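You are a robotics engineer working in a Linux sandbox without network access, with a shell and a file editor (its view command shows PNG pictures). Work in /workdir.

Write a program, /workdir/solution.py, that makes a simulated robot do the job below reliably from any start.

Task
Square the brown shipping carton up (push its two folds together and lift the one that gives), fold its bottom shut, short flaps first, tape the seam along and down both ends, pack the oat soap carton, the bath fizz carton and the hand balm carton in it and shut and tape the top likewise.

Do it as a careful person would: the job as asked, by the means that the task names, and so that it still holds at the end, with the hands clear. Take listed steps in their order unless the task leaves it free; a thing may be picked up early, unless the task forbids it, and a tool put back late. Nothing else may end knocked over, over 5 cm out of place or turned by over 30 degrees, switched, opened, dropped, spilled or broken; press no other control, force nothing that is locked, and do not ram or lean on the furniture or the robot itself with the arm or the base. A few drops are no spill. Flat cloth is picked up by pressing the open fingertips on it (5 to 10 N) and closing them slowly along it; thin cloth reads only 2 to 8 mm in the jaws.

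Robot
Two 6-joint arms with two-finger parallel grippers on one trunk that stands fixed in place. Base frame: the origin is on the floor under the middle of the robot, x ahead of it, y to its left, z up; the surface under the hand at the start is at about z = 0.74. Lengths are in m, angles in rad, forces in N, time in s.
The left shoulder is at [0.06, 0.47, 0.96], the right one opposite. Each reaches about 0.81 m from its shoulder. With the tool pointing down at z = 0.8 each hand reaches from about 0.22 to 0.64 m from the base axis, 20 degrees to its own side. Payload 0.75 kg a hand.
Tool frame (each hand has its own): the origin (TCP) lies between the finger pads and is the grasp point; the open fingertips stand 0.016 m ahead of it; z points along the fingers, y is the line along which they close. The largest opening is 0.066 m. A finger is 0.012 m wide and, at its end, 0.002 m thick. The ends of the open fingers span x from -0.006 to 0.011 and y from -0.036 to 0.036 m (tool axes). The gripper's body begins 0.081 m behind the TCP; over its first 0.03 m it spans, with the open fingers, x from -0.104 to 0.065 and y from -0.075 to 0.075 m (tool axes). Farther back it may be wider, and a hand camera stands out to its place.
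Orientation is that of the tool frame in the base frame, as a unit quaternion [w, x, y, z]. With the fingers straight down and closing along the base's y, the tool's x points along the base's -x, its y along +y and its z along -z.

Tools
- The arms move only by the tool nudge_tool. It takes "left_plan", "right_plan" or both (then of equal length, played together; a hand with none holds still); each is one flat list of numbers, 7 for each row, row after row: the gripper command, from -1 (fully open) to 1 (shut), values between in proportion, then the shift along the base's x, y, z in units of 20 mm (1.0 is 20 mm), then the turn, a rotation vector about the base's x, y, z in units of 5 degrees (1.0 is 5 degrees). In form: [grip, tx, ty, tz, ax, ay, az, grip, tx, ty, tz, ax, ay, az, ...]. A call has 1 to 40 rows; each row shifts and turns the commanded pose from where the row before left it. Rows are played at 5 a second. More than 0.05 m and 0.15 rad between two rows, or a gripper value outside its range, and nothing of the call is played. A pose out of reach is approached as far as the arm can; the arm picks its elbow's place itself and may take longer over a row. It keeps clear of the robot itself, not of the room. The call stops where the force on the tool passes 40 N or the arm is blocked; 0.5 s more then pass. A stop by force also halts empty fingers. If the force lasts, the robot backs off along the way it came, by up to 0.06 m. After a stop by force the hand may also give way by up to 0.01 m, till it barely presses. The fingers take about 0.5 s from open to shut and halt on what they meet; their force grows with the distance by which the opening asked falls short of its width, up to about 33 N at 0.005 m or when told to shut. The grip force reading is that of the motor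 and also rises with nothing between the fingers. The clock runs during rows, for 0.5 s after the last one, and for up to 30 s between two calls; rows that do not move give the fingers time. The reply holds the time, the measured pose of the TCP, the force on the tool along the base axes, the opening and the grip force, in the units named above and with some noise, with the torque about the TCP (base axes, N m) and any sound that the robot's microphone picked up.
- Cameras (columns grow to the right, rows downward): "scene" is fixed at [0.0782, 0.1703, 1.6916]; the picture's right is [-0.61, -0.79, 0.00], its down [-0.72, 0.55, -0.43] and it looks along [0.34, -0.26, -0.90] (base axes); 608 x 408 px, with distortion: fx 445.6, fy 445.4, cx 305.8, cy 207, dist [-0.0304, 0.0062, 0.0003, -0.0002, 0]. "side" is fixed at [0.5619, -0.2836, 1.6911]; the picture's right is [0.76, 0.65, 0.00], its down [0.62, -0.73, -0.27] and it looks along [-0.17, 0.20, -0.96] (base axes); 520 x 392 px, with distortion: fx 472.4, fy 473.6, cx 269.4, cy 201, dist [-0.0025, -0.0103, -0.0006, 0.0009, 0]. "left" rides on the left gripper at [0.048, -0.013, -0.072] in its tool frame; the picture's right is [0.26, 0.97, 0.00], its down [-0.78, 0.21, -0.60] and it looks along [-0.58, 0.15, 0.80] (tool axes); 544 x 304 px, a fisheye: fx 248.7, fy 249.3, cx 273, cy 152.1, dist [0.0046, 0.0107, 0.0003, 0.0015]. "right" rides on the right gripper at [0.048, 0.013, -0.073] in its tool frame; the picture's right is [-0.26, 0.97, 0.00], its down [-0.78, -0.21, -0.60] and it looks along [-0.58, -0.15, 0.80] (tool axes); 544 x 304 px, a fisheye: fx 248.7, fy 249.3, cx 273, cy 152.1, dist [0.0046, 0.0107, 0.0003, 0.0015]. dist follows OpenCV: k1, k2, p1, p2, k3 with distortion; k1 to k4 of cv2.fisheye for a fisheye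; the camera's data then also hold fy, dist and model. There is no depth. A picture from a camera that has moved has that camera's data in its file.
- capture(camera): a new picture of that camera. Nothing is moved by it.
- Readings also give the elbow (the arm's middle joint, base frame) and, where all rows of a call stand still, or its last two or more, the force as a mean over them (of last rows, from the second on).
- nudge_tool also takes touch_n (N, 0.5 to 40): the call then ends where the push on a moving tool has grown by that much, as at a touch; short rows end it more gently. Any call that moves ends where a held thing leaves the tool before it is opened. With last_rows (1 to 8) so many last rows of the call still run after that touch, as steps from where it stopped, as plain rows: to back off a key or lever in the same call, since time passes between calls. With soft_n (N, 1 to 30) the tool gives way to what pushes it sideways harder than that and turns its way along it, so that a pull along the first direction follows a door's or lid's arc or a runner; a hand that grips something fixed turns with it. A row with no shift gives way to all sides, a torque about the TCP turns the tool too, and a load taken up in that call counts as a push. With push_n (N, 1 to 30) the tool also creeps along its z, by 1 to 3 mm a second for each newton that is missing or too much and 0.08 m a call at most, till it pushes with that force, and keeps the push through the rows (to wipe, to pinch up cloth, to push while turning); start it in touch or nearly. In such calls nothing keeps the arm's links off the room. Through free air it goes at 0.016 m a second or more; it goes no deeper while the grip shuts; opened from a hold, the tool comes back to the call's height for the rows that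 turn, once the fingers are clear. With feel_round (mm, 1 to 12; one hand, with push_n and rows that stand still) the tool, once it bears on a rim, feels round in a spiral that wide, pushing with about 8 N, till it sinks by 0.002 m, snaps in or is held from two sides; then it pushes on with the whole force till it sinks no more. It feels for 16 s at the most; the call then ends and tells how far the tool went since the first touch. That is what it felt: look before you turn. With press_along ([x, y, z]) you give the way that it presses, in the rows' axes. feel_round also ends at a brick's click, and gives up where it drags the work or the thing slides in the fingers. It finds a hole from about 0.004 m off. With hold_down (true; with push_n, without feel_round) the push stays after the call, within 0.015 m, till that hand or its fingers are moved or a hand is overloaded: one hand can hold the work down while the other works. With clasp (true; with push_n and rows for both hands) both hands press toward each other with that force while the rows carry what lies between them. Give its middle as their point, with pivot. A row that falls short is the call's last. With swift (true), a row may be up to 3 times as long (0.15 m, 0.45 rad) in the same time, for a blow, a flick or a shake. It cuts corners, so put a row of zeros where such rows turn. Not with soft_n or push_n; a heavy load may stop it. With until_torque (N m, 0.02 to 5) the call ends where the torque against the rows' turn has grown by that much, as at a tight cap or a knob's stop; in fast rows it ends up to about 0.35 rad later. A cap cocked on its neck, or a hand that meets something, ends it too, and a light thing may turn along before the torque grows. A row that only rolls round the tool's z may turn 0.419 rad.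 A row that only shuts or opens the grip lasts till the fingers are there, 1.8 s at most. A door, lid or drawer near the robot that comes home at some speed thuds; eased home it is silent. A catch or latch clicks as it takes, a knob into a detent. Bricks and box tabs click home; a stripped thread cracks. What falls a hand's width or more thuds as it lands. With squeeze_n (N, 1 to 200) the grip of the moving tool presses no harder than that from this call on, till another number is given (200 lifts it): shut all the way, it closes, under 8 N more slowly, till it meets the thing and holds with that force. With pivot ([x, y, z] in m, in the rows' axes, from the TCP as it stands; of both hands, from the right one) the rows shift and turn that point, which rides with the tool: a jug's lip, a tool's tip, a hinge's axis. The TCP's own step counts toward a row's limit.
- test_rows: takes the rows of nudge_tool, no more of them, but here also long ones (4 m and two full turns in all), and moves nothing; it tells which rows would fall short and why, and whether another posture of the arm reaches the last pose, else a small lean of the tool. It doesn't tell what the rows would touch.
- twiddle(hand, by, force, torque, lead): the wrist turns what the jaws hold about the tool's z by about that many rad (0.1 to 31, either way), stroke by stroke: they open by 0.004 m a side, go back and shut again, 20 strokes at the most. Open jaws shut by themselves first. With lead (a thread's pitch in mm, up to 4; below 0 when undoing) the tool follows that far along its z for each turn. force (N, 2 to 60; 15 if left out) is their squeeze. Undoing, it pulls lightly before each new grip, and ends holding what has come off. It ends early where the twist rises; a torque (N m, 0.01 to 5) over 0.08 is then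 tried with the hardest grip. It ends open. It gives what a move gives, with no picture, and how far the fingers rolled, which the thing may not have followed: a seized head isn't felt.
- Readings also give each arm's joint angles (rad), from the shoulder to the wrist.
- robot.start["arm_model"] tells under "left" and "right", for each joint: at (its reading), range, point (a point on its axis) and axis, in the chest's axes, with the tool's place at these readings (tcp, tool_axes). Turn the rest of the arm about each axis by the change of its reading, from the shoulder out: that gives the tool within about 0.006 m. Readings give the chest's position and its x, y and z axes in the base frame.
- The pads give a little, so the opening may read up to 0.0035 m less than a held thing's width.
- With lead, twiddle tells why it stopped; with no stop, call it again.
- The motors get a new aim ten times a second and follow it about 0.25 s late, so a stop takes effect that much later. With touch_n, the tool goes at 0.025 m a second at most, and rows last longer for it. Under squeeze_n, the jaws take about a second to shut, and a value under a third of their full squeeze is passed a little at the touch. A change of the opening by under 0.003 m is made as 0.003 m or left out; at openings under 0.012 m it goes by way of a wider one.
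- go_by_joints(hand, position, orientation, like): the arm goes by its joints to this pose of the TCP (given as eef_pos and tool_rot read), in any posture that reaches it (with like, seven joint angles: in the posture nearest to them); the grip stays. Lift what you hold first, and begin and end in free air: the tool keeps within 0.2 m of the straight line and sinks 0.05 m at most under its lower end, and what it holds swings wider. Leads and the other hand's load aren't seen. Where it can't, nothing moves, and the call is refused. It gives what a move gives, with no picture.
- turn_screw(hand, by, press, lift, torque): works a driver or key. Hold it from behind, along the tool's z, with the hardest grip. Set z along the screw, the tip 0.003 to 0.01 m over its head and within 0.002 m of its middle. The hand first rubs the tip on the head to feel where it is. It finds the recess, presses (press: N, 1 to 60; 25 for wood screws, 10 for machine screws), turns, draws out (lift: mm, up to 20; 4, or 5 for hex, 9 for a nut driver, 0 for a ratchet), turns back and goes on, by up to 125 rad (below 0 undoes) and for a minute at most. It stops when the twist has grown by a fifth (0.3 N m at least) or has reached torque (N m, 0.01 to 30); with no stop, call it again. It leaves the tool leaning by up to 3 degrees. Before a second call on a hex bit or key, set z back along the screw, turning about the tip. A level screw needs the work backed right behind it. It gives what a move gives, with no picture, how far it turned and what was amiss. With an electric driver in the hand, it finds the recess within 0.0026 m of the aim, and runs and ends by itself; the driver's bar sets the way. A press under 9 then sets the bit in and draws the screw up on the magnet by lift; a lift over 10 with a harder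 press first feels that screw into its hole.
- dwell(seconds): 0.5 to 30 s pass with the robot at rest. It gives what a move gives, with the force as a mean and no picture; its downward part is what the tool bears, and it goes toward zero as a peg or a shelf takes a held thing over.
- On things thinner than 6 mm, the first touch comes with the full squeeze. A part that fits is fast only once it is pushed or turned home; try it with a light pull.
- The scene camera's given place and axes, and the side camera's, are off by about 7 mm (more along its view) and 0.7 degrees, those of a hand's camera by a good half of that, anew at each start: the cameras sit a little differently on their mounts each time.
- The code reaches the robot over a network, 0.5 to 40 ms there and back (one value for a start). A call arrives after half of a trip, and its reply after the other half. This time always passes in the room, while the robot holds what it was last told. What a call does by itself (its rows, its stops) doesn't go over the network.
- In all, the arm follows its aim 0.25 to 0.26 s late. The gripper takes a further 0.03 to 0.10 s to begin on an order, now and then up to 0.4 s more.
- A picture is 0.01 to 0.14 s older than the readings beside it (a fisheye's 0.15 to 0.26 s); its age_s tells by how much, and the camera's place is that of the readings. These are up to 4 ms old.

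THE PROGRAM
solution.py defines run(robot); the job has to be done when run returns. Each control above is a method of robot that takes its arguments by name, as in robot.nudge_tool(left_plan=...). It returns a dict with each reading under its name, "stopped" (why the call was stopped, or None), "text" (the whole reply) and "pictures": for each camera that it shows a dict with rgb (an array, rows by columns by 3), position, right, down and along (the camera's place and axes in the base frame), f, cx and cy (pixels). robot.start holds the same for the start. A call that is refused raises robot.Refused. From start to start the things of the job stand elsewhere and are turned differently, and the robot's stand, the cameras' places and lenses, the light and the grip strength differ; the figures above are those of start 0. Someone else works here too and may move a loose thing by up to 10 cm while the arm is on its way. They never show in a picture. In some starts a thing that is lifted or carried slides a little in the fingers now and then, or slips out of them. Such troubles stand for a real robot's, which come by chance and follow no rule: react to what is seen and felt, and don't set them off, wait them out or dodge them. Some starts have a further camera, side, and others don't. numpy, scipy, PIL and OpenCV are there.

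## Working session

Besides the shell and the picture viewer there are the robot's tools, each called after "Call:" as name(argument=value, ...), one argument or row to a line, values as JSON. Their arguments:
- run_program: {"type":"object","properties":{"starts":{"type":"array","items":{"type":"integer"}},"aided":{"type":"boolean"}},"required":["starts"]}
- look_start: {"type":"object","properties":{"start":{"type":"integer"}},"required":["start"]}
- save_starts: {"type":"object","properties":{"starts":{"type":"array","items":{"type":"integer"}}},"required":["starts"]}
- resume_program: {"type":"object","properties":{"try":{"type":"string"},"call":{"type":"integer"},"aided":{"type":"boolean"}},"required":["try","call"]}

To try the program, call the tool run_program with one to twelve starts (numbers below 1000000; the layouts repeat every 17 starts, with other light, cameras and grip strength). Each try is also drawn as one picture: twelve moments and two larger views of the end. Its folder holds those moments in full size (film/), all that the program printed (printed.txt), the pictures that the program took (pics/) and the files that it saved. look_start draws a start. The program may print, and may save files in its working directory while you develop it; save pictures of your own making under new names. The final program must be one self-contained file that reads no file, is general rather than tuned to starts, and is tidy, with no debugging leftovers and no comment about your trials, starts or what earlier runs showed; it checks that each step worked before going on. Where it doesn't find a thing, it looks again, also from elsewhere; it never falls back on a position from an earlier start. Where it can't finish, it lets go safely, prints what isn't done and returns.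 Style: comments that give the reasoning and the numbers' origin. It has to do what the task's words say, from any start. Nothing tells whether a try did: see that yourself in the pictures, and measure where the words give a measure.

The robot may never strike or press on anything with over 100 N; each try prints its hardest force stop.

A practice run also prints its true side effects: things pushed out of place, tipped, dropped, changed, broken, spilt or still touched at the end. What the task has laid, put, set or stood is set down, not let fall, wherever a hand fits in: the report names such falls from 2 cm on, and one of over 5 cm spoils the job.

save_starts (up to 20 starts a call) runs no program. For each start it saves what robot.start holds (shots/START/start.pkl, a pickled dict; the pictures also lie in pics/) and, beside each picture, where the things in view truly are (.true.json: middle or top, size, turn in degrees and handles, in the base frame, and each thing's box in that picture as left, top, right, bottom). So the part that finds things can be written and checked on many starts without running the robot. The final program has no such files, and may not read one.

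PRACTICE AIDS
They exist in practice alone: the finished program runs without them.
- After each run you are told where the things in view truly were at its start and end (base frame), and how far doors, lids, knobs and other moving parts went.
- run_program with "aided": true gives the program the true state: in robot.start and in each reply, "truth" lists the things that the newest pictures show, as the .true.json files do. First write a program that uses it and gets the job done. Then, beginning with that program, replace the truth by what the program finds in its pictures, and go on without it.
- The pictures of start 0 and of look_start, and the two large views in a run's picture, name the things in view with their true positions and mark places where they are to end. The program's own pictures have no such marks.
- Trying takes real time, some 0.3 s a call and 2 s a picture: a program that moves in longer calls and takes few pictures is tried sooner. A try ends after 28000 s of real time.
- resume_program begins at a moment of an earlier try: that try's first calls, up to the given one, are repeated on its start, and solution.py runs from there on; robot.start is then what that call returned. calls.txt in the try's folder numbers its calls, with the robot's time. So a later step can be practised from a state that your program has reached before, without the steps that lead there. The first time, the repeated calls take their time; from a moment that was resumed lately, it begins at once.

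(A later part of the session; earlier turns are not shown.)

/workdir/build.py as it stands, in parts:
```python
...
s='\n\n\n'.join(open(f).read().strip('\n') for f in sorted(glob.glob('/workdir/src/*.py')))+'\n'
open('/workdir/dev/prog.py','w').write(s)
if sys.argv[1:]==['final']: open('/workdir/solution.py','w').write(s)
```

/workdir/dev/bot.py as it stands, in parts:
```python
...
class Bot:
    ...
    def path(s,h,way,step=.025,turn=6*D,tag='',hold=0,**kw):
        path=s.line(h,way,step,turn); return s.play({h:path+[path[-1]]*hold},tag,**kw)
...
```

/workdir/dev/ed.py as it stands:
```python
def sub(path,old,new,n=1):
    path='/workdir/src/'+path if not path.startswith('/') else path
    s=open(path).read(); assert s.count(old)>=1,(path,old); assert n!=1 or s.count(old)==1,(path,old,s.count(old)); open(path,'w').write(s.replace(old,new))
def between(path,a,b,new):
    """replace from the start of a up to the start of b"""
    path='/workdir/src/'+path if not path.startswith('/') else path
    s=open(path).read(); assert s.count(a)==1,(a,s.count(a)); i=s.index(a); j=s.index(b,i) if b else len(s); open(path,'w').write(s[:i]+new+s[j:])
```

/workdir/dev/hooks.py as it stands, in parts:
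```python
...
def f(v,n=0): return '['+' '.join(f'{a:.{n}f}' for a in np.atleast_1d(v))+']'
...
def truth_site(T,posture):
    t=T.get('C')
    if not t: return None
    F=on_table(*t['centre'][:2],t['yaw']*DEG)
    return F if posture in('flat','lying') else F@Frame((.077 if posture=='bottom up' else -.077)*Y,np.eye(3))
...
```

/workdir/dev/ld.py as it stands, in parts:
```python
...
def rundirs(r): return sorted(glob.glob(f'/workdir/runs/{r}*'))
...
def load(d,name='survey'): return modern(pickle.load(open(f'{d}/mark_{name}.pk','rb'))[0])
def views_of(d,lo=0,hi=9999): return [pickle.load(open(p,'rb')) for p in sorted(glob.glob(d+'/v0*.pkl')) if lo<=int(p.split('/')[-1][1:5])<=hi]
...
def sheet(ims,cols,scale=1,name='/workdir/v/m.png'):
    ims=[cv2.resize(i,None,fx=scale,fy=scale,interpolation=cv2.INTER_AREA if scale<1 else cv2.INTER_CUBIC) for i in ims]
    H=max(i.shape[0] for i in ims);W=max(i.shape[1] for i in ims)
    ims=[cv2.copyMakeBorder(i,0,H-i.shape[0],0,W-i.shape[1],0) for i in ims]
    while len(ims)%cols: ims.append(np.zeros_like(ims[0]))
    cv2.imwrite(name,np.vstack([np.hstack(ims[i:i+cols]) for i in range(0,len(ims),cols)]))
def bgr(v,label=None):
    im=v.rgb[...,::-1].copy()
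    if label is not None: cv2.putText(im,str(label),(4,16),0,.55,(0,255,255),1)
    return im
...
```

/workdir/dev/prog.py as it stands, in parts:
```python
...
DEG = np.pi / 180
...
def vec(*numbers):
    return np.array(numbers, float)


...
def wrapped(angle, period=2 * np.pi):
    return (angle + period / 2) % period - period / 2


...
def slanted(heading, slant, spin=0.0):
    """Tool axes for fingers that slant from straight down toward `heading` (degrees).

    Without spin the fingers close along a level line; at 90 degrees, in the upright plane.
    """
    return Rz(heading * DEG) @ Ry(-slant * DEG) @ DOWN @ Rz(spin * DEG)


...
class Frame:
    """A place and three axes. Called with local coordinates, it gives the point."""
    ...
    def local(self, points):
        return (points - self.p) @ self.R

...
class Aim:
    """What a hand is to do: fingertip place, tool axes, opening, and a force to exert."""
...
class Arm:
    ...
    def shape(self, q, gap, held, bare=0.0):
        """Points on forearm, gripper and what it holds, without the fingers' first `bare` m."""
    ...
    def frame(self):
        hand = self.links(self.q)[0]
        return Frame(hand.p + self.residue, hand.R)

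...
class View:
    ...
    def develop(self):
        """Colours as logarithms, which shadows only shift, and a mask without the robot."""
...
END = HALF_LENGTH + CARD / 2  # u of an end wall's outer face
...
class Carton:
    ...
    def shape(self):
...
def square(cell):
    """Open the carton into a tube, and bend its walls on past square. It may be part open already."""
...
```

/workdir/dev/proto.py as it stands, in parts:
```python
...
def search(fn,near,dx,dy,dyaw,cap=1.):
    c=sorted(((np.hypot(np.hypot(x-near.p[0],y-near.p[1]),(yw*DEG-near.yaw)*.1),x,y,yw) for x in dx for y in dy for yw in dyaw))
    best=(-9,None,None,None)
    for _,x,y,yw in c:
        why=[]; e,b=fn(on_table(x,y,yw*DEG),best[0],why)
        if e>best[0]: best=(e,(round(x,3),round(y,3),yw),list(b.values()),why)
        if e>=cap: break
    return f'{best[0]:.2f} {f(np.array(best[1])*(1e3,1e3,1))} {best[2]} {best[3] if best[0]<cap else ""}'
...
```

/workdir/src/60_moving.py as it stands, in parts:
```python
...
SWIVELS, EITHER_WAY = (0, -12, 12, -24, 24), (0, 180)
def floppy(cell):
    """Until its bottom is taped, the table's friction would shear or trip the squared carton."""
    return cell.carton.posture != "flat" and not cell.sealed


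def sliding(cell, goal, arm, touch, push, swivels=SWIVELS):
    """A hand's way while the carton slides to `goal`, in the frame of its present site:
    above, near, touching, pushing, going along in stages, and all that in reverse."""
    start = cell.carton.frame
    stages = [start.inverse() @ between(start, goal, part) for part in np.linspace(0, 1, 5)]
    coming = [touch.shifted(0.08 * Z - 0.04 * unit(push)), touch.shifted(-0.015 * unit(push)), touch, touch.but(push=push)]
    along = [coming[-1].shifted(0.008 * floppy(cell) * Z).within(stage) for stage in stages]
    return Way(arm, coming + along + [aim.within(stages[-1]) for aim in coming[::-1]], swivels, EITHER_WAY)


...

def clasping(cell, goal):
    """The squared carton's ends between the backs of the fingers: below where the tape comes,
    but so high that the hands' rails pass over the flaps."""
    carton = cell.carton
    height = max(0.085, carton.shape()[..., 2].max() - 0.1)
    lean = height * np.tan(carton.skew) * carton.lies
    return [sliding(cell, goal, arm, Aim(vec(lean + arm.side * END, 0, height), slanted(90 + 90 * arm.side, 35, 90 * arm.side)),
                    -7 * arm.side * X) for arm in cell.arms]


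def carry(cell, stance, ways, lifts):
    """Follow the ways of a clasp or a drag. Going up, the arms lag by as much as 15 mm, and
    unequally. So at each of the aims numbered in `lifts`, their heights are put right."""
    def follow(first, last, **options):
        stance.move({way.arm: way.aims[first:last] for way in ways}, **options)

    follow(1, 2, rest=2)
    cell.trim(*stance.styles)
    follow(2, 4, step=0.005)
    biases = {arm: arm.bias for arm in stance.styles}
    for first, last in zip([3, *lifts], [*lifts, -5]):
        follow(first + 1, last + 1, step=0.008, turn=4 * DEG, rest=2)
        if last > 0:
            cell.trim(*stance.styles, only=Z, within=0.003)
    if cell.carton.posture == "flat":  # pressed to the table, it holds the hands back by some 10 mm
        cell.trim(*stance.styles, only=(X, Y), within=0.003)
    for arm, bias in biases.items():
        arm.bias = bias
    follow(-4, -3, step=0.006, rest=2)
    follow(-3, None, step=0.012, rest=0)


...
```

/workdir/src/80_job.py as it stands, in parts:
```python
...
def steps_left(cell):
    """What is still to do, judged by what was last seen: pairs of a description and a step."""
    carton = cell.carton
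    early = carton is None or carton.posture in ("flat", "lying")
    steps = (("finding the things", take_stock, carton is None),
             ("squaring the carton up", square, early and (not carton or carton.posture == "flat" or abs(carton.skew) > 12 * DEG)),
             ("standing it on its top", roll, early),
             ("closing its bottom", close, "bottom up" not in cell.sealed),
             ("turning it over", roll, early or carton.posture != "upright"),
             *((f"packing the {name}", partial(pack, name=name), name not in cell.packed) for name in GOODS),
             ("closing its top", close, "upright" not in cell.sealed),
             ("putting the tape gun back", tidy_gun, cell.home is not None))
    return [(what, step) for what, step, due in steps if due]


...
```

```bash
cd /workdir; cat dev/ed.py; python3 - <<'E'
import sys; sys.path.insert(0,'/workdir/dev')
from ed import *
between('60_moving.py','def clasping(cell, goal):','def carry(','''def clasping(cell, goal):
    """The squared carton's ends between the backs of the fingers: below where the tape comes,
    but so high that the hands' rails pass over the flaps.

    Lying open, it shears back toward flat until a wall meets a finger's back, which slopes by
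    23 degrees. So the right hand then stands steeper, and holds it within 4 degrees of square.
    """
    carton = cell.carton
    height = max(0.085, carton.shape()[..., 2].max() - 0.1)
    lean = height * np.tan(carton.skew) * carton.lies
    holds = (35, SWIVELS), ((27, SWIVELS[:3]) if carton.posture == "lying" else (35, SWIVELS))
    return [sliding(cell, goal, arm, Aim(vec(lean + arm.side * END, 0, height), slanted(90 + 90 * arm.side, slant, 90 * arm.side)),
                    -7 * arm.side * X, swivels) for arm, (slant, swivels) in zip(cell.arms, holds)]


''')
sub('60_moving.py','0.008 * floppy(cell)','0.013 * floppy(cell)')
sub('80_job.py','abs(carton.skew) > 12 * DEG','abs(carton.skew) > 8 * DEG')
E
./build.py; cat src/68_packing.py
```

```text
def sub(path,old,new,n=1):
    path='/workdir/src/'+path if not path.startswith('/') else path
    s=open(path).read(); assert s.count(old)>=1,(path,old); assert n!=1 or s.count(old)==1,(path,old,s.count(old)); open(path,'w').write(s.replace(old,new))
def between(path,a,b,new):
    """replace from the start of a up to the start of b"""
    path='/workdir/src/'+path if not path.startswith('/') else path
    s=open(path).read(); assert s.count(a)==1,(a,s.count(a)); i=s.index(a); j=s.index(b,i) if b else len(s); open(path,'w').write(s[:i]+new+s[j:])
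# ======================================================================================
# Packing. Only the left hand reaches the goods and only the right one the carton's inside,
# so each pack is handed on by way of a spot on the table.
# ======================================================================================

STAGING = Frame(vec(-0.21, -0.03, 0), Rz(90 * DEG))  # in the carton's frame
GENTLY = 9  # newtons: a hard grip would dent the packs

# The hand (187 x 150 mm) is wider than the carton. Its rail goes in along u, and it slants so
# that the bracket stays above the far flap. That leaves room for two packs side by side, with
# the third on top, all clear of the circles that the short flaps will sweep.
# For each pack: the fingertips' last place in the carton's frame, the hand's slant, and how
# far down the fingers hold the pack.
BERTHS = {"oat soap carton": (vec(-0.031, 0.038, 0.039), 25, 0.013),
          "bath fizz carton": (vec(0.029, 0.038, 0.039), 25, 0.017),
          "hand balm carton": (vec(0.0, 0.016, 0.066), 10, 0.018)}


def at_the_good(arm, name, half, slant, depth=0.02, along=0.0):
    """The way down to a pack, in a frame at its middle. The first aim gives a good view of it."""
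    grip = Aim(vec(along, 0, half[2] - depth), slanted(0, slant), min(WIDEST, 2 * half[1] + 0.016))
    return Way(arm, [grip.shifted(grip.R @ vec(0.02, 0, -0.1)), grip.shifted((depth + 0.015) * Z), grip], touches=(name,))


def at_the_berth(cell, name, half):
    """The right hand's ways to the pack and into the carton.

    It grips the pack so far off its middle that this ends 6 mm short of the far wall. On the
    way down, first the pack keeps off the far flap's edge, then the rail off the short flap's,
    and then the pack off its neighbour.
    """
    (u, v, z), slant, depth = BERTHS[name]
    middle = min(v, HALF_WIDTH - CARD / 2 - 0.006 - half[0])
    shy, aside = min(middle, 0.012), 0.005 * np.sign(u)
    tips = ((u - aside, v - shy, 0.24), (u - aside, v - shy, 0.18), (u - aside, v, 0.15), (u - aside, v, 0.088),
            (u + aside, v, 0.075), (u + aside, v, z), (u, v, z))
    return (at_the_good(cell.right, name, half, slant, depth, v - middle),
            Way(cell.right, [Aim(vec(*tip), slanted(90, slant)) for tip in tips]))


def packing_needs(cell):
    ways = []
    for name, (_, size) in GOODS.items():
        staged = Frame(STAGING(0, 0, size[2] / 2), STAGING.R)
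        fetching, stowing = at_the_berth(cell, name, size / 2)
        ways += [stowing] + [replace(way, aims=[aim.within(staged) for aim in way.aims], touches=("carton", *GOODS))
                             for way in (fetching, replace(at_the_good(cell.left, name, size / 2, 15), swivels=EITHER_WAY))]
    spot = Block(vec(-0.075, -0.035, 0), vec(0.075, 0.035, 0.01), STAGING)
    return Needs(ways, np.vstack([cell.carton.frame.local(cell.carton.outline()), spot.skin()]), on_table(0.37, -0.26, -90 * DEG))


def on_the_board(cell, middle):
    return bool(cell.things["board"][0].distance(middle) < 0.025)


def spot_good(cell, name):
    """Find a pack on the table, near where it was last: with the nearer hand, then with both."""
    near, views = cell.things[name][0].frame.p, []
    arms = sorted(cell.arms, key=lambda arm: length(arm.shoulder - near))
    floor = TABLE + BOARD[2] * on_the_board(cell, near)
    for reach, lookers in (0.06, arms[:1] * 2), (0.15, arms), (0.25, arms), (0.4, arms):
        for arm in lookers:
            views += cell.look(arm, near, 0.2 + reach / 2, views)
        good = find_good(views, name, near, reach, floor, cell.carton.frame.world(cell.carton.shape()))
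        if good:
            cell.things[name] = [good]
            return good
    raise Trouble(f"cannot find the {name}")


def either_end(cell, way, frame):
    """A pack is the same from both ends: the ease of the better one, and the frame turned to it."""
    return max(((min(1, cell.judge(way, site)[0]), site) for site in (frame, Frame(frame.p, frame.R @ Rz(np.pi)))),
               key=lambda choice: choice[0])


def pick_up(cell, name, way, site):
    """Grip a pack and lift it. Returns its frame in the tool's axes."""
    arm, half = way.arm, cell.things[name][0].half
    stance = Stance(cell, site, way)
    stance.site = still_there(View(cell, arm), site, cuboid(2 * half), name)
    stance.move({arm: way.aims[1]}, rest=2)
    cell.trim(arm)
    still_there(View(cell, arm), stance.site, cuboid(2 * half), name)
    stance.move({arm: way.aims[2]}, step=0.005, rest=2, touch_n=A_TOUCH)
    cell.trim(arm)
    cell.grip(arm, 0, squeeze_n=GENTLY)
    if abs(arm.gap - 2 * half[1]) > 0.006:
        raise Trouble(f"the fingers missed the {name}")
    grip = arm.frame.inverse() @ stance.site
    del cell.things[name]
    arm.cargo, arm.held, arm.put_back = name, Block(-half, half, grip).skin(), partial(set_down, cell, way, stance.site, half, grip)
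    cell.move({arm: arm.aim.shifted(0.07 * Z)}, step=0.012)
    return grip


def let_go(cell, arm, half, grip):
    """Open the fingers just enough, and note where that leaves the pack."""
    cell.things[arm.cargo] = [Block(-half, half, arm.frame @ grip)]
    arm.forget_held()
    cell.grip(arm, min(WIDEST, 2 * half[1] + 0.012))


def set_down(cell, way, site, half, grip):
    arm, (_, near, down) = way.arm, (aim.but(gap=0) for aim in way.aims)
    stance = Stance(cell, site, replace(way, aims=[down.shifted(0.07 * Z), near, down]))
    for aim, step in (near, 0.012), (down.shifted(0.001 * Z), 0.006):
        stance.move({arm: aim}, step=step, rest=2)
        cell.trim(arm)
    let_go(cell, arm, half, grip)
    cell.move({arm: arm.aim.shifted(0.08 * Z)}, rest=0)


def staging(cell, name, *frames):
    """The left hand's way with the least slant that reaches a pack at all these frames: the
    ease, the way, and the frames turned to their better ends."""
    choices = []
    for slant in 0, 15, 25, 35:
        way = at_the_good(cell.left, name, cell.things[name][0].half, slant)
        eases, sites = zip(*(either_end(cell, way, frame) for frame in frames))
        choices.append((min(eases) - slant / 200, way, *sites))
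    return max(choices, key=lambda choice: choice[0])


def stage(cell, name):
    """The left hand takes a pack to the staging spot."""
    good, needs = cell.things.pop(name)[0], packing_needs(cell)
    ready = cell.ease(needs, cell.carton.frame) > 0.4  # the pack itself may lie on the spot
    cell.things[name] = [good]
    if not ready:
        bring(cell, needs)
    _, way, source, goal = staging(cell, name, good.frame, cell.carton.frame @ Frame(STAGING(0, 0, good.half[2]), STAGING.R))
    set_down(cell, way, goal, good.half, pick_up(cell, name, way, source))


def draw_out(cell, name, fetching):
    """A pack lies too near to something to be gripped: slide it clear under a fingertip or its back."""
    good, choices = cell.things[name][0], []
    around = cell.blocks(name, "table", *["board"] * on_the_board(cell, good.frame.p))
    for reach, heading in itertools.product((0.04, 0.08, 0.12), np.arange(0, 360, 30) * DEG):
        step = reach * Rz(heading) @ X
        goal = good.frame @ Frame(step, np.eye(3))
        path = [clearance(good.skin() + part * (goal.p - good.frame.p), around) for part in np.linspace(0, 1, 5)]
        then = max(either_end(cell, fetching, goal)[0], staging(cell, name, goal)[0] - 0.3)
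        if min(path[1:]) < min(path[0], 0.005) or then < 0.3:
            continue
        for arm, R in itertools.product(cell.arms, (slanted(0, 10), slanted(0, 44, -90))):
            touch = Aim(good.half * Z - 0.006 * unit(step), R)  # pressed behind its middle, it does not tip over
            aims = [touch.shifted(0.08 * Z), touch.shifted(0.012 * Z), touch.but(push=-5 * Z),
                    touch.but(push=-5 * Z).shifted(step), touch.shifted(step), touch.shifted(step + 0.08 * Z)]
            way = Way(arm, aims, tuple(range(0, 360, 30)), EITHER_WAY, (name,))
            ease, style, _ = cell.judge(way, good.frame, floor=0.1)
            choices += [(min(then, 2 * ease) - 3 * reach, way, goal)] if style else []
    if not choices:
        raise Trouble(f"the {name} is boxed in")
    _, way, goal = max(choices, key=lambda choice: choice[0])
    stance = Stance(cell, good.frame, way)
    stance.move({way.arm: way.aims[1]}, rest=2)
    cell.trim(way.arm)
    stance.move({way.arm: way.aims[2]}, step=0.004, rest=2)
    cell.bear(way.arm, Z)
    cell.things[name] = [Block(-good.half, good.half, goal)]
    stance.move({way.arm: way.aims[3:]}, step=0.008)


def stow(cell, name, fetching, stowing, site):
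    """The right hand takes a pack into the carton."""
    right, half = cell.right, cell.things[name][0].half
    grip = pick_up(cell, name, fetching, site)
    stance = stand_by(cell, stowing)
    cell.trim(right)
    stance.move({right: stowing.aims[1:5]}, step=0.01, rest=2)
    cell.trim(right, only=stance.site.R @ X)
    stance.move({right: stowing.aims[5:]}, step=0.005, rest=2)
    let_go(cell, right, half, grip)
    stance.move({right: [stowing.aims[k].but(gap=right.aim.gap) for k in (3, 0)]}, step=0.012, rest=0)
    locate(cell, cell.carton)


def lies_inside(cell, name):
    """Whether the pack's colour shows on the carton's floor, seen from straight above."""
    carton = cell.carton
    views = cell.look(cell.right, carton.frame(0, 0, 0.05), 0.3, cone=0.15)
    found = patches(painted(views, GOODS[name][0]), carton.frame.p, 0.12, TABLE + 0.05)
    return any((np.abs(carton.frame.local(patch.mean(0))[:2]) < (HALF_LENGTH, HALF_WIDTH)).all() for patch in found)


def pack(cell, name):
    """Take a pack one leg further: to the staging spot, into the carton, or off the list."""
    if cell.carton.blocks()[0].distance(cell.things[name][0].frame.p) < 0.05 and lies_inside(cell, name):
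        del cell.things[name]
        return cell.packed.append(name)
    good = spot_good(cell, name)
    fetching, stowing = at_the_berth(cell, name, good.half)
    ease, site = either_end(cell, fetching, good.frame)
    if ease > 0.15 and cell.judge(stowing, cell.carton.frame)[0] > 0.15:
        stow(cell, name, fetching, stowing, site)
    elif ease > 0.15:
        bring(cell, packing_needs(cell))
    elif staging(cell, name, good.frame)[0] > 0:
        stage(cell, name)
    else:
        draw_out(cell, name, fetching)
```

```bash
cd /workdir; grep -n "^STEP\|^PRINT\|^MARK" runs/069_start1/log.txt | cut -d: -f2- | cut -c1-70 | sed -n '/turning/,$p' | head -60; ls runs/069_start1/s0*.png | tr '\n' ' ' | sed 's#runs/069_start1/##g'
```

```text
STEP turning it over roll wall 730s
MARK 569 call 569
STEP packing the oat soap carton pack wall 812s
MARK 621 call 621
STEP packing the oat soap carton pack wall 864s
MARK 667 call 667
STEP packing the oat soap carton pack wall 906s
MARK 671 call 671
STEP packing the bath fizz carton pack wall 909s
MARK 700 call 700
STEP packing the bath fizz carton pack wall 935s
MARK 745 call 745
STEP packing the bath fizz carton pack wall 985s
MARK 749 call 749
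STEP packing the hand balm carton pack wall 988s
MARK 776 call 776
STEP packing the hand balm carton pack wall 1020s
MARK 819 call 819
STEP packing the hand balm carton pack wall 1068s
MARK 823 call 823
STEP closing its top close wall 1070s
MARK 905 call 905
PRINT Trouble while closing its top: stopped in row 6 (left hand): the
MARK 921 call 921
STEP closing its top recover wall 1227s
MARK 937 call 937
STEP closing its top close wall 1245s
PRINT Trouble while closing its top: the short flaps do not stay down
MARK 1116 call 1116
STEP closing its top recover wall 1497s
MARK 1130 call 1130
STEP closing its top close wall 1511s
MARK 1183 call 1183
PRINT Trouble while closing its top: something holds the left hand bac
MARK 1200 call 1200
STEP closing its top recover wall 1606s
MARK 1215 call 1215
STEP closing its top close wall 1624s
MARK 1272 call 1272
PRINT Trouble while closing its top: something holds the left hand bac
MARK 1289 call 1289
STEP closing its top recover wall 1720s
MARK 1304 call 1304
STEP closing its top close wall 1738s
PRINT Trouble while closing its top: the short flaps do not stay down
MARK 1415 call 1415
s0069.png s0129.png s0218.png s0235.png s0289.png s0318.png s0496.png s0510.png s0569.png s0621.png s0667.png s0671.png s0700.png s0745.png s0749.png s0776.png s0819.png s0823.png s0921.png s0937.png 
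```

```bash
cd /workdir/dev; cat > pk.py <<'E'
"""pk.py run_startN: goods in the carton's true frame after each step"""
from ld import *
for d in rundirs(sys.argv[1]):
    print(d.split('/')[-1]); prev=None
    for p in sorted(glob.glob(d+'/v0*.pkl')+glob.glob(d+'/v1*.pkl')+glob.glob(d+'/mark_[0-9]*.pk'),key=lambda p:int(re.search(r'(\d+)[^/\d]*$',p)[1])):
        if 'mark' not in p: continue
        c,s=pickle.load(open(p,'rb')); T=s['truth']
        if not c.carton or c.carton.posture!='upright': continue
        F=truth_site(T,'upright'); o=''
        if abs(wrapped(F.yaw-c.carton.frame.yaw))>2: F=F@Frame(vec(0,0,0),Rz(np.pi))
        for n in GOODS:
            t=T[n]; q=F.local(vec(*t['centre']))*1e3
            if np.abs(q[:2]).max()<130: o+=f" {n.split()[1]}{'' if n in s['fresh'] else '?'}{f(q)} y{wrapped(t['yaw']*DEG-F.yaw-np.pi/2,np.pi)/DEG:.0f} t{t.get('tilt',0):.0f}"
        if o!=prev and o: print('  ',s['n'],o)
        prev=o
E
python3 pk.py 069
```

```text
069_start1
   667  soap[-22 23 22] y0 t5
   745  soap[-24 23 22] y1 t5 fizz[28 14 27] y1 t3
   819  soap[-25 24 22] y0 t6 fizz[29 14 27] y0 t7 balm[-4 1 59] y0 t16
   905  soap[-80 25 23] y4 t0 fizz[-11 19 24] y2 t0 balm[-48 7 59] y2 t8
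   921  soap[-81 26 23] y3 t0 fizz[-11 19 24] y1 t0 balm[-49 6 59] y2 t8
   937  soap[-81 25 23] y3 t0 fizz[-11 19 24] y1 t0 balm[-48 6 59] y1 t8
   1116  soap[-84 25 23] y1 t0 fizz[-7 15 23] y-2 t0 balm[-82 5 58] y1 t90
   1183  soap[-84 25 23] y1 t0 fizz[-8 15 23] y-2 t0 balm[-85 6 58] y1 t90
   1200  soap[-83 25 23] y1 t0 fizz[-7 16 23] y-2 t0 balm[-84 5 58] y1 t90
   1215  soap[-83 24 23] y2 t0 fizz[-7 14 23] y-2 t0 balm[-85 4 58] y2 t90
   1272  soap[-84 26 23] y1 t0 fizz[-8 15 23] y-2 t0 balm[-86 6 58] y1 t90
   1289  soap[-83 24 23] y1 t0 fizz[-8 14 23] y-2 t0 balm[-86 3 58] y1 t90
   1304  soap[-84 25 23] y1 t0 fizz[-9 14 23] y-2 t0 balm[-88 4 58] y1 t90
   1415  soap[-83 24 23] y1 t0 fizz[-8 14 23] y-2 t0 balm[-92 4 58] y1 t90
069_start11
   841  soap[-24 28 25] y0 t12
   898  soap[-24 29 25] y0 t11
   940  soap[-26 29 24] y0 t8 fizz[27 16 29] y0 t6
   1055  soap[-26 28 24] y-1 t9 fizz[28 16 28] y0 t10 balm[-5 2 60] y0 t11
   1140  soap[-26 28 22] y-1 t6 fizz[29 16 27] y-1 t7 balm[-5 2 59] y0 t15
   1174  soap[-26 28 22] y-1 t6 fizz[28 16 26] y0 t7 balm[-5 3 59] y0 t15
   1215  soap[-26 29 22] y-1 t6 fizz[29 17 26] y0 t7 balm[-5 3 59] y0 t15
   1252  soap[-26 29 22] y-1 t6 fizz[28 17 26] y0 t7 balm[-6 3 59] y0 t14
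069_start12
   549  soap[-21 26 22] y0 t5
   622  soap[-22 26 22] y0 t5 fizz[31 18 27] y0 t6
   691  soap[-22 26 22] y0 t6 fizz[31 18 26] y0 t6 balm[-1 5 60] y0 t18
   769  soap[-22 25 22] y0 t5 fizz[30 18 26] y0 t6 balm[-1 6 59] y1 t17
   804  soap[-21 26 22] y1 t5 fizz[31 19 26] y1 t6 balm[-1 5 59] y2 t17
   824  soap[-21 25 22] y1 t5 fizz[31 18 26] y1 t6 balm[-1 5 59] y2 t17
   863  soap[-22 26 22] y0 t5 fizz[31 18 26] y1 t6 balm[-1 5 59] y2 t17
069_start15
   749  soap[-21 27 22] y0 t5
   829  soap[-25 26 22] y-1 t6 fizz[28 18 27] y-1 t5
   903  soap[-25 26 22] y-1 t6 fizz[29 18 26] y-1 t6 balm[-2 9 60] y0 t21
   984  soap[-25 26 22] y-2 t6 fizz[28 18 26] y-2 t6 balm[-3 9 60] y0 t20
   1021  soap[-24 26 22] y-1 t6 fizz[29 19 26] y-1 t6 balm[-3 9 60] y0 t19
   1039  soap[-24 26 22] y-1 t5 fizz[29 19 26] y-1 t6 balm[-2 8 60] y1 t19
   1077  soap[-24 26 22] y-1 t5 fizz[29 19 26] y0 t6 balm[-2 8 60] y1 t19
069_start16
   730  soap[-23 25 24] y-1 t10
   843  soap[-29 25 24] y0 t9 fizz[27 16 28] y-3 t9
   997  soap[-26 25 22] y-3 t6 fizz[28 16 27] y-3 t7
   1039  soap[-26 25 22] y-3 t6 fizz[28 16 27] y-3 t7 balm[-4 1 60] y0 t17
   1151  soap[-22 25 22] y-1 t5 fizz[31 16 26] y-1 t7 balm[-3 -0 59] y0 t16
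   1183  soap[-22 25 22] y-1 t5 fizz[30 16 26] y-1 t7 balm[-4 0 59] y0 t16
   1247  soap[-22 25 22] y-1 t5 fizz[30 16 26] y-1 t7 balm[-4 -0 59] y0 t15
069_start5
   495  soap[-24 28 22] y-1 t6
   642  soap[-24 27 22] y0 t6
   684  soap[-31 28 23] y1 t7 fizz[27 18 26] y0 t6
   742  soap[-31 28 23] y1 t7 fizz[26 18 26] y0 t6
   781  soap[-31 28 23] y1 t7 fizz[26 18 26] y0 t6 balm[1 -3 61] y-2 t6
   836  soap[-31 27 23] y1 t7 fizz[26 17 26] y0 t6 balm[-5 -3 60] y-2 t20
   870  soap[-30 28 23] y1 t7 fizz[26 18 26] y1 t6 balm[-3 -3 60] y-1 t19
   899  soap[-30 28 23] y1 t7 fizz[26 18 26] y1 t6 balm[-5 -3 60] y-1 t19
   936  soap[-30 28 23] y1 t7 fizz[26 18 26] y1 t6 balm[-5 -3 60] y-1 t17
069_start6
   453  soap[-22 31 22] y1 t5
   533  soap[-23 32 22] y0 t5 fizz[30 20 27] y0 t4
   638  soap[-23 31 22] y1 t6 fizz[30 20 26] y1 t7
   682  soap[-23 31 22] y1 t6 fizz[30 20 26] y1 t7 balm[-2 3 59] y-1 t16
   740  soap[-23 30 22] y0 t6 fizz[29 19 26] y0 t7 balm[-2 3 59] y-1 t16
   769  soap[-23 31 22] y0 t5 fizz[30 20 26] y0 t7 balm[-3 4 59] y0 t16
   795  soap[-23 32 22] y0 t5 fizz[30 21 26] y0 t7 balm[-3 4 59] y0 t15
   836  soap[-24 31 22] y0 t5 fizz[29 19 26] y0 t7 balm[-4 4 59] y0 t15
069_start9
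   1018  soap[-23 27 22] y1 t6
```

```bash
cd /workdir; W=175 ./sf 069_start1 823 921; cat src/64_flaps.py
```

```text
#823 ca peek:47 t1129   C[429, -151, 792] y-83 t90 bB90 bT1 bW91 fB90 fT-0 lB90 lT-1 lW89 rB90 rT-0 rW89
STEP closing its top close wall 1070s
   confirm upright found 0.69 off [0.8 1.3] -0.2 truth [1 10] 0.0
#833 nu carry:1445 t1149 l[347 -032 825] e[0 0 0][0 0 0] F[-1 2 0] w0 | r[377 -289 823] e[-1 -1 -2][0 0 0] F[1 1 1] w1 
#834 nu carry:1446 t1150 r[378 -287 824] e[-1 1 -1][0 0 0] F[0 0 -1] w1 
#835 nu carry:1447 t1152 l[351 -046 828] e[2 1 3][0 0 0] F[-2 11 -1] w0 | r[380 -276 826] e[3 -4 1][0 0 -0] F[1 -12 0] w0 
#836 nu carry:1450 t1156 l[301 -081 827] e[3 1 2][-1 0 1] F[-7 9 1] w0 | r[488 -216 827] e[4 -5 2][0 0 -0] F[2 -7 -2] w0 
#837 nu carry:1457 t1158 l[297 -083 828] e[-1 -1 3][-1 0 0] F[-7 7 2] w0 | r[487 -214 827] e[3 -2 2][0 0 0] F[3 -6 -2] w0 
#838 nu carry:1458 t1161 l[300 -047 901] e[35 12 -4][0 -1 3] F[15 -14 -4] w0 | r[484 -183 900] e[-33 51 -5][1 3 6] F[-17 11 -3] w0 
   find upright n2 (0.06,) found 0.53 at [421 -185] -37.9 off [47 -14] -3.2 truth [28 6] 0.1 h1.2 skew 0.8
   find upright n4 (0.12,) found 0.57 at [406 -172] -37.4 off [27 -12] -2.6 truth [8 7] 0.6 h-0.1 skew -0.1
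   confirm upright found 0.73 off [0.8 2.0] -0.1 truth [9 9] 0.5
#864 nu carry:1445 t1200 l[306 -092 826] e[0 0 1][0 0 0] F[0 3 1] w0 | r[510 -249 825] e[0 0 0][0 0 0] F[1 0 0] w0 
#865 nu carry:1447 t1202 l[316 -102 826] e[-2 -1 1][0 0 0] F[-8 8 -2] w0 | r[498 -245 820] e[0 -5 -5][0 0 0] F[13 -6 1] w0 
#866 nu carry:1450 t1205 l[302 -073 822] e[2 0 -3][0 0 0] F[-4 2 0] w0 | r[489 -210 826] e[3 -6 1][0 -1 0] F[4 -6 0] w0 
#867 nu carry:1457 t1206 l[302 -073 822] e[2 0 -3][0 0 -0] F[-4 0 0] w0 | r[489 -209 826] e[3 -5 1][0 -1 0] F[3 -6 0] w0 
#868 nu carry:1458 t1209 l[267 -049 901] e[-1 1 -4][0 0 0] F[1 -4 -1] w0 | r[519 -228 901] e[0 -1 -4][0 0 0] F[-2 0 -2] w0 
   find upright n2 (0.06,) found 0.75 at [394 -140] -36.4 off [2 -2] -1.1 truth [7 7] -0.4 h-0.8 skew -1.5
   confirm upright found 0.55 off [-0.6 1.7] -0.0 truth [7 9] -0.4
#886 nu tuck:1726 t1230 l[266 -045 880] e[0 0 2][0 0 0] F[0 0 2] w66 | r[522 -233 877] e[0 0 -1][0 0 0] F[5 2 0] w66 
#887 nu tuck:1727 t1231 l[268 -045 878] e[1 0 0][0 0 0] F[1 -1 2] w66 
#888 nu tuck:1729 t1234 l[307 -074 865] e[1 0 -1][0 0 0] F[-4 6 2] w66 | r[484 -208 862] e[2 -4 -4][0 0 0] F[9 0 3] w65 
#889 nu tuck:1731 t1235 r[484 -206 863] e[1 -3 -2][0 0 0] F[8 -2 1] w65 
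#890 nu tuck:1729 t1238 l[321 -083 829] e[1 0 -2][0 0 0] F[-2 3 5] w66 | r[471 -197 836] e[2 -4 4][0 0 -0] F[3 -1 4] w66 
#891 nu tuck:1731 t1239 r[469 -194 830] e[0 0 -1][0 0 0] F[1 -2 4] w66 
#892 nu tuck:1729 t1242 l[324 -086 816] e[7 -5 15][-2 -1 1] F[2 -1 16] w55 | r[472 -194 799] e[0 2 -1][0 0 -0] F[-4 0 4] w55 
#893 nu tuck:1731 t1243 l[324 -086 815] e[7 -5 15][-2 -1 0] F[4 0 25] w55 
#894 nu tuck:1733 t1245 l[324 -086 816] e[9 -6 20][-2 -1 0] F[1 2 18] w55 | r[472 -191 798] e[-2 7 2][0 0 1] F[-4 -4 2] w46 
#895 nu tuck:1733 t1246 l[324 -086 815] e[10 -7 22][-3 -1 0] F[1 2 22] w55 | r[476 -193 796] e[1 5 3][1 -1 0] F[0 -3 2] w36 
#896 nu tuck:1733 t1248 l[324 -086 815] e[11 -7 24][-3 -1 0] F[2 0 22] w55 | r[479 -195 794] e[3 4 2][0 -1 0] F[1 -2 3] w28 
#897 nu tuck:1733 t1249 l[324 -086 816] e[0 0 -0][0 0 0] F[0 3 4] w55 | r[481 -197 793] e[0 0 -0][0 0 0] F[3 0 1] w21 stopped in row 4 (right hand): the held thing left the to
#898 nu tuck:1734 t1251 l[322 -088 821] e[6 -6 21][-2 -1 0] F[0 2 3] w56 | r[474 -192 808] e[2 4 8][0 -1 0] F[-1 1 0] w54 
#899 nu tuck:1735 t1256 l[258 -041 946] e[2 -4 8][-1 0 -0] F[1 -3 0] w66 | r[539 -240 952] e[6 1 13][1 -2 0] F[-5 -1 -1] w66 
   find upright n2 (0.06,) found 0.61 at [395 -142] -35.1 off [2 -2] 1.3 truth [7 7] 0.9 h0.2 skew 0.1 flaps [88 91 0 0] 0.3s
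DID tuck
   confirm upright found 0.77 off [-0.7 -0.1] -0.5 truth [6 7] 0.3
#916 nu fold:1746 t1279 l[447 -067 902] e[-1 0 3][0 0 -0] F[0 0 0] w0 | r[341 -216 899] e[0 -1 -1][0 0 0] F[1 0 1] w66 
#917 nu fold:1747 t1280 l[447 -069 899] e[0 -1 -1][0 0 0] F[-4 4 0] w0 
#918 nu fold:1749 t1282 l[449 -076 900] e[15 10 1][0 0 2] F[3 10 5] w0 | r[355 -201 894] e[0 -5 -5][0 1 -1] F[-10 -12 2] w66 
#919 nu fold:1751 t1283 l[450 -076 895] e[17 11 -4][0 -1 2] F[9 8 5] w0 | r[354 -199 896] e[-1 -2 -3][0 1 0] F[-9 -14 1] w66 
#920 nu fold:1749 t1285 l[464 -073 891] e[0 0 -0][0 0 0] F[4 -3 1] w0 | r[360 -194 889] e[0 0 -0][0 0 0] F[0 -1 0] w66 stopped in row 6 (left hand): the arm was blocked; 
PRINT Trouble while closing its top: stopped in row 6 (left hand): the arm was blocked; 
#921 ca peek:47 t1285   C[452, -076, 792] y-37 t90 bB90 bT7 bW91 fB90 fT3 lB90 lT63 lW89 rB90 rT90 rW89
STEP closing its top recover wall 1227s
# ======================================================================================
# Folding the flaps. Aims are given in the frame of the carton's mouth, at the hinges' height.
# Opposite flaps are pushed at the same time, so that the light carton stays where it is.
# ======================================================================================

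def on_flap(hinge, out, angle, radius, off, force):
    """A point `off` a flap's outer face and a force square onto it, at an angle in degrees."""
    along = np.cos(angle * DEG) * Z - np.sin(angle * DEG) * out
    normal = np.cos(angle * DEG) * out + np.sin(angle * DEG) * Z
    return hinge + radius * along + off * normal, -force * normal


def at_short_flap(arm, angle, off=0.003, force=0.0, gap=None, radius=0.05):
    """The inner finger on the flap. The outer one passes down just outside the end wall."""
    gap = gap or np.interp(angle, (100, 130), (WIDEST, 0.054))
    out, R = arm.side * X, slanted(90 + 90 * arm.side, 22, 90 * arm.side)
    point, push = on_flap(HALF_LENGTH * out - UNDER * Z, out, angle, radius, off, force)
    return Aim(point + gap / 2 * R[:, 1] * np.sign(R[:, 1] @ out), R, gap, push)


def tucking(cell):
    return [Way(arm, [at_short_flap(arm, 0, 0.03, radius=0.11), *(at_short_flap(arm, angle, 0.015) for angle in (0, 60, 130)),
                      at_short_flap(arm, 90, 0.06)], spins=EITHER_WAY) for arm in cell.arms]


def at_long_flap(arm, angle, off=0.006, force=0.0, radius=0.055):
    """The left hand, shut, has the far flap. The right one's open fingers keep the carton straight."""
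    out = -arm.side * Y
    point, push = on_flap(HALF_WIDTH * out, out, angle, radius, off, force)
    return Aim(point, slanted(90, 28, 180), WIDEST, push) if arm.side > 0 else Aim(point, slanted(-55, 35), 0, push)


# The left hand astride the seam, holding both flaps for the tape to begin; then waiting
# aside; then pinning the carton beside the tape.
ASTRIDE = Aim(vec(-0.04, 0, CARD / 2), slanted(-35, 35), WIDEST)
ASIDE = Aim(vec(-0.01, 0.12, 0.06), slanted(-70, 48), 0.05)
PINNING = ASIDE.but(tip=vec(0.005, 0.051, CARD / 2))


def folding(cell):
    after = {cell.left: [ASTRIDE, ASTRIDE.shifted(0.04 * Z), ASIDE, PINNING], cell.right: []}
    return [Way(arm, [at_long_flap(arm, 0, 0.035, radius=0.1), *(at_long_flap(arm, angle, 0.015) for angle in (0, 45, 90)),
                      *after[arm]]) for arm in cell.arms]


def at_the_mouth(cell, ways):
    """The same ways in the carton's own frame."""
    return [replace(way, aims=[aim.shifted(cell.carton.rim * Z) for aim in way.aims]) for way in ways]


def closing_needs(cell):
    return Needs(at_the_mouth(cell, [taping(cell), *folding(cell), *tucking(cell)]),
                 cell.carton.frame.local(cell.carton.outline()), on_table(0.36, -0.13, -32 * DEG))


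def stand_at_the_mouth(cell, ways):
    stance = stand_by(cell, *at_the_mouth(cell, ways))
    stance.site = cell.carton.mouth
    return stance


def tuck(cell):
    """Fold the short flaps in so far that they spring back to level, where they let the long ones pass.

    They come back by 60 to 70 degrees. So from 130 degrees on, each hand pinches its flap against
    the end wall: first to a gap that means 160 degrees, and if that proves too little, closer.
    """
    for closest in 0.022, 0.016, 0.011:
        stance = stand_at_the_mouth(cell, tucking(cell))
        stance.move({arm: at_short_flap(arm, 0, 0.016) for arm in cell.arms}, rest=2)
        cell.trim(*cell.arms)
        for angles in (0, 10, 20, 30, 45), (60, 75, 90), (100, 110, 120, 130):
            stance.move({arm: [at_short_flap(arm, angle, force=min(4, angle / 5)) for angle in angles] for arm in cell.arms},
                        step=0.005, rest=2)
            cell.trim(*cell.arms, tries=1, within=0.004)
        for angle, gap in zip((140, 148, 155, 160), np.geomspace(0.046, closest, 4)):
            stance.move({arm: at_short_flap(arm, angle, gap=gap) for arm in cell.arms}, step=0.004, rest=3, squeeze_n=12)
        stance.move({arm: at_short_flap(arm, 130) for arm in cell.arms}, step=0.006, rest=2)
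        stance.move({way.arm: [at_short_flap(way.arm, 90, 0.02), way.aims[-1], way.aims[0]] for way in tucking(cell)}, step=0.01)
        locate(cell, cell.carton.but(flaps=TUCKED))
        if cell.carton.flaps[:2].min() > 83 * DEG:
            return
    raise Trouble("the short flaps do not stay down")


def fold(cell):
    """Fold the long flaps down. They spring back, so the left hand stays on them."""
    left, right = cell.arms
    stance = stand_at_the_mouth(cell, folding(cell))
    stance.move({arm: at_long_flap(arm, 0, 0.014) for arm in cell.arms}, rest=2)
    cell.trim(left, right)
    for angles in (0, 8, 16), (23, 30), (40, 50), (60, 70), (80, 90):
        stance.move({arm: [at_long_flap(arm, angle, force=np.clip((angle - rest) / 3, 0, 6)) for angle in angles]
                     for arm, rest in zip((right, left), cell.carton.flaps[2:] / DEG)}, step=0.005, rest=2)
        cell.trim(left, right, tries=1, within=0.003)
    for arm in cell.arms:
        arm.bias = np.zeros(6)
    # The right hand shuts to make room, and pins the carton while the left one slides astride.
    stance.move({right: at_long_flap(right, 90, CARD / 2, 4, 0.047).but(gap=0), left: at_long_flap(left, 90, force=5)}, step=0.004, rest=2)
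    stance.move({right: at_long_flap(right, 90, CARD / 2, 12, 0.047).but(gap=0)})
    lightly = ASTRIDE.but(push=-4 * Z).shifted(0.004 * Z)
    stance.move({left: [lightly.but(gap=0).shifted(vec(0.01, 0.02, 0)), lightly.but(gap=0.04), lightly]}, step=0.004, turn=3 * DEG, rest=2)
    cell.trim(left, within=0.006, only=stance.site.R @ Y)
    left.bias = np.zeros(6)
    stance.move({left: ASTRIDE.but(push=-14 * Z)}, rest=2)
    cell.bear(left, Z)
    stance.move({right: [at_long_flap(right, 90, 0.02, 0, 0.04).but(gap=0),
                         at_long_flap(right, 90, 0.1, radius=-0.02).shifted(0.06 * X)]}, step=0.012)
    cell.note_carton(cell.carton.but(flaps=SHUT))
    locate(cell, cell.carton)
    if cell.carton.flaps[2:].min() < 80 * DEG:
        raise Trouble("a long flap is not down")
```

```bash
cd /workdir; git status 2>/dev/null | head -1; grep -c "27, SWIVELS" src/60_moving.py; awk '/^#/{n=substr($1,2)+0} n>=823&&n<=846' runs/069_start1/log.txt | cut -c1-200
```

```text
1
#823 ca peek:47 t1129   C[0.429, -0.151, 0.792] y-83 t90 bB90 bT1 bW91 fB90 fT-0 lB90 lT-1 lW89 rB90 rT-0 rW89 bath[0.37, -0.187, 0.767] y-173 t7 hand[0.353, -0.156, 0.799] y-173 t16 oat [0.373, -0.13
MARK 823 call 823
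STEP closing its top close wall 1070s
#824 nu stand_by:1364 t1136 l[0.286 0.008 0.953] e[-1 1 -3][1 0 -0] F[2 -1 0] w0 
#825 go go_by_joints:551 t1138 l[0.342 -0.006 0.906] e[-0 0 1][-0 -0 -0] F[-2 2 -1] w0 
#826 nu stand_by:1364 t1142 r[0.346 -0.154 0.990] e[3 0 2][0 -0 -0] F[-0 -0 0] w1 
#827 go go_by_joints:551 t1144 r[0.385 -0.321 1.008] e[1 -1 -1][-0 0 -0] F[3 2 0] w1 
#828 go go_by_joints:551 t1145 r[0.381 -0.312 0.905] e[0 -1 -0][0 -0 0] F[0 -1 2] w1 
#829 nu init:43 t1146 l[0.342 -0.007 0.907] e[-0 -1 2][-0 -0 -0] F[-2 2 -0] w0 
#830 ca init:43 t1146   C[0.429, -0.151, 0.792] y-83 t90 bB90 bT1 bW91 fB90 fT-0 lB90 lT-1 lW89 rB90 rT-0 rW89 bath[0.37, -0.187, 0.767] y-173 t7 hand[0.353, -0.156, 0.799] y-173 t16 oat [0.373, -0.13
#831 nu init:43 t1147 r[0.380 -0.312 0.904] e[-0 -0 -1][0 -0 0] F[0 -0 0] w1 
#832 ca init:43 t1147   C[0.429, -0.151, 0.792] y-83 t90 bB90 bT1 bW91 fB90 fT-0 lB90 lT-1 lW89 rB90 rT-0 rW89 bath[0.37, -0.187, 0.767] y-173 t7 hand[0.353, -0.156, 0.799] y-173 t16 oat [0.373, -0.13
   confirm upright found 0.69 off [0.8 1.3] -0.2 truth [1 10] 0.0
#833 nu carry:1445 t1149 l[0.347 -0.032 0.825] e[0 0 0][0 0 -0] F[-1 2 -0] w0 | r[0.377 -0.289 0.823] e[-1 -1 -2][-0 0 -0] F[1 1 1] w1 
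#834 nu carry:1446 t1150 r[0.378 -0.287 0.824] e[-1 1 -1][0 0 0] F[-0 -0 -1] w1 
#835 nu carry:1447 t1152 l[0.351 -0.046 0.828] e[2 1 3][-0 -0 0] F[-2 11 -1] w0 | r[0.380 -0.276 0.826] e[3 -4 1][0 -0 -0] F[1 -12 0] w0 
#836 nu carry:1450 t1156 l[0.301 -0.081 0.827] e[3 1 2][-1 0 1] F[-7 9 1] w0 | r[0.488 -0.216 0.827] e[4 -5 2][0 -0 -0] F[2 -7 -2] w0 
#837 nu carry:1457 t1158 l[0.297 -0.083 0.828] e[-1 -1 3][-1 -0 0] F[-7 7 2] w0 | r[0.487 -0.214 0.827] e[3 -2 2][0 -0 0] F[3 -6 -2] w0 
#838 nu carry:1458 t1161 l[0.300 -0.047 0.901] e[35 12 -4][-0 -1 3] F[15 -14 -4] w0 | r[0.484 -0.183 0.900] e[-33 51 -5][1 3 6] F[-17 11 -3] w0 
#839 nu look:1272 t1162 l[0.289 -0.049 0.899] e[24 10 -6][0 0 3] F[11 -9 -5] w66 
#840 go go_by_joints:551 t1163 l[0.274 -0.107 1.000] e[0 1 -6][0 0 0] F[1 -1 -2] w66  heard: thud, thud
#841 nu init:43 t1164 l[0.275 -0.107 1.002] e[1 0 -3][0 0 0] F[0 -0 -0] w66 
#842 ca init:43 t1164   C[0.459, -0.127, 0.792] y-39 t90 bB90 bT0 bW91 fB90 fT-0 lT1 lW89 rB90 rT4 rW89 bath[0.414, -0.166, 0.764] y-127 t0 cart[0.753, -0.279, 0.873] y-86 t0 hand[0.378, -0.153, 0.799
#843 nu look:1272 t1166 r[0.519 -0.236 0.902] e[2 -1 -3][-0 0 -0] F[-0 0 -1] w66 
#844 go go_by_joints:551 t1167 r[0.494 -0.288 0.962] e[1 -1 -3][-0 0 -0] F[2 0 -1] w66 
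#845 nu init:43 t1168 r[0.494 -0.288 0.962] e[1 -1 -3][-0 0 -0] F[1 -0 -1] w66 
#846 ca init:43 t1168   C[0.443, -0.112, 0.792] y-38 t90 bB90 bT0 bW91 fB90 fT-0 lB90 lT1 lW89 rB90 rT1 rW89 bath[0.399, -0.152, 0.764] y-127 t0 hand[0.363, -0.139, 0.799] y-126 t9 oat [0.348, -0.103,
   find upright n2 (0.06,) found 0.53 at [421 -185] -37.9 off [47 -14] -3.2 truth [28 6] 0.1 h1.2 skew 0.8 flaps [0 0 0 0] 0.3s
```

```bash
cd /workdir/dev; cat > a.py <<'E'
from ld import *
V=views_of('/workdir/runs/069_start1',829,865)
for v in V: v.develop()
print([(v.n,v.arm.name if hasattr(v,'arm') else '') for v in V])
sheet([bgr(v,v.n) for v in V if v.n in(830,832,842,846,861,863)][:6],2,1.2)
E
python3 a.py
```

```text
[(830, 'left'), (832, 'right'), (842, 'left'), (846, 'right'), (849, 'left'), (852, 'right'), (861, 'left'), (863, 'right')]
```

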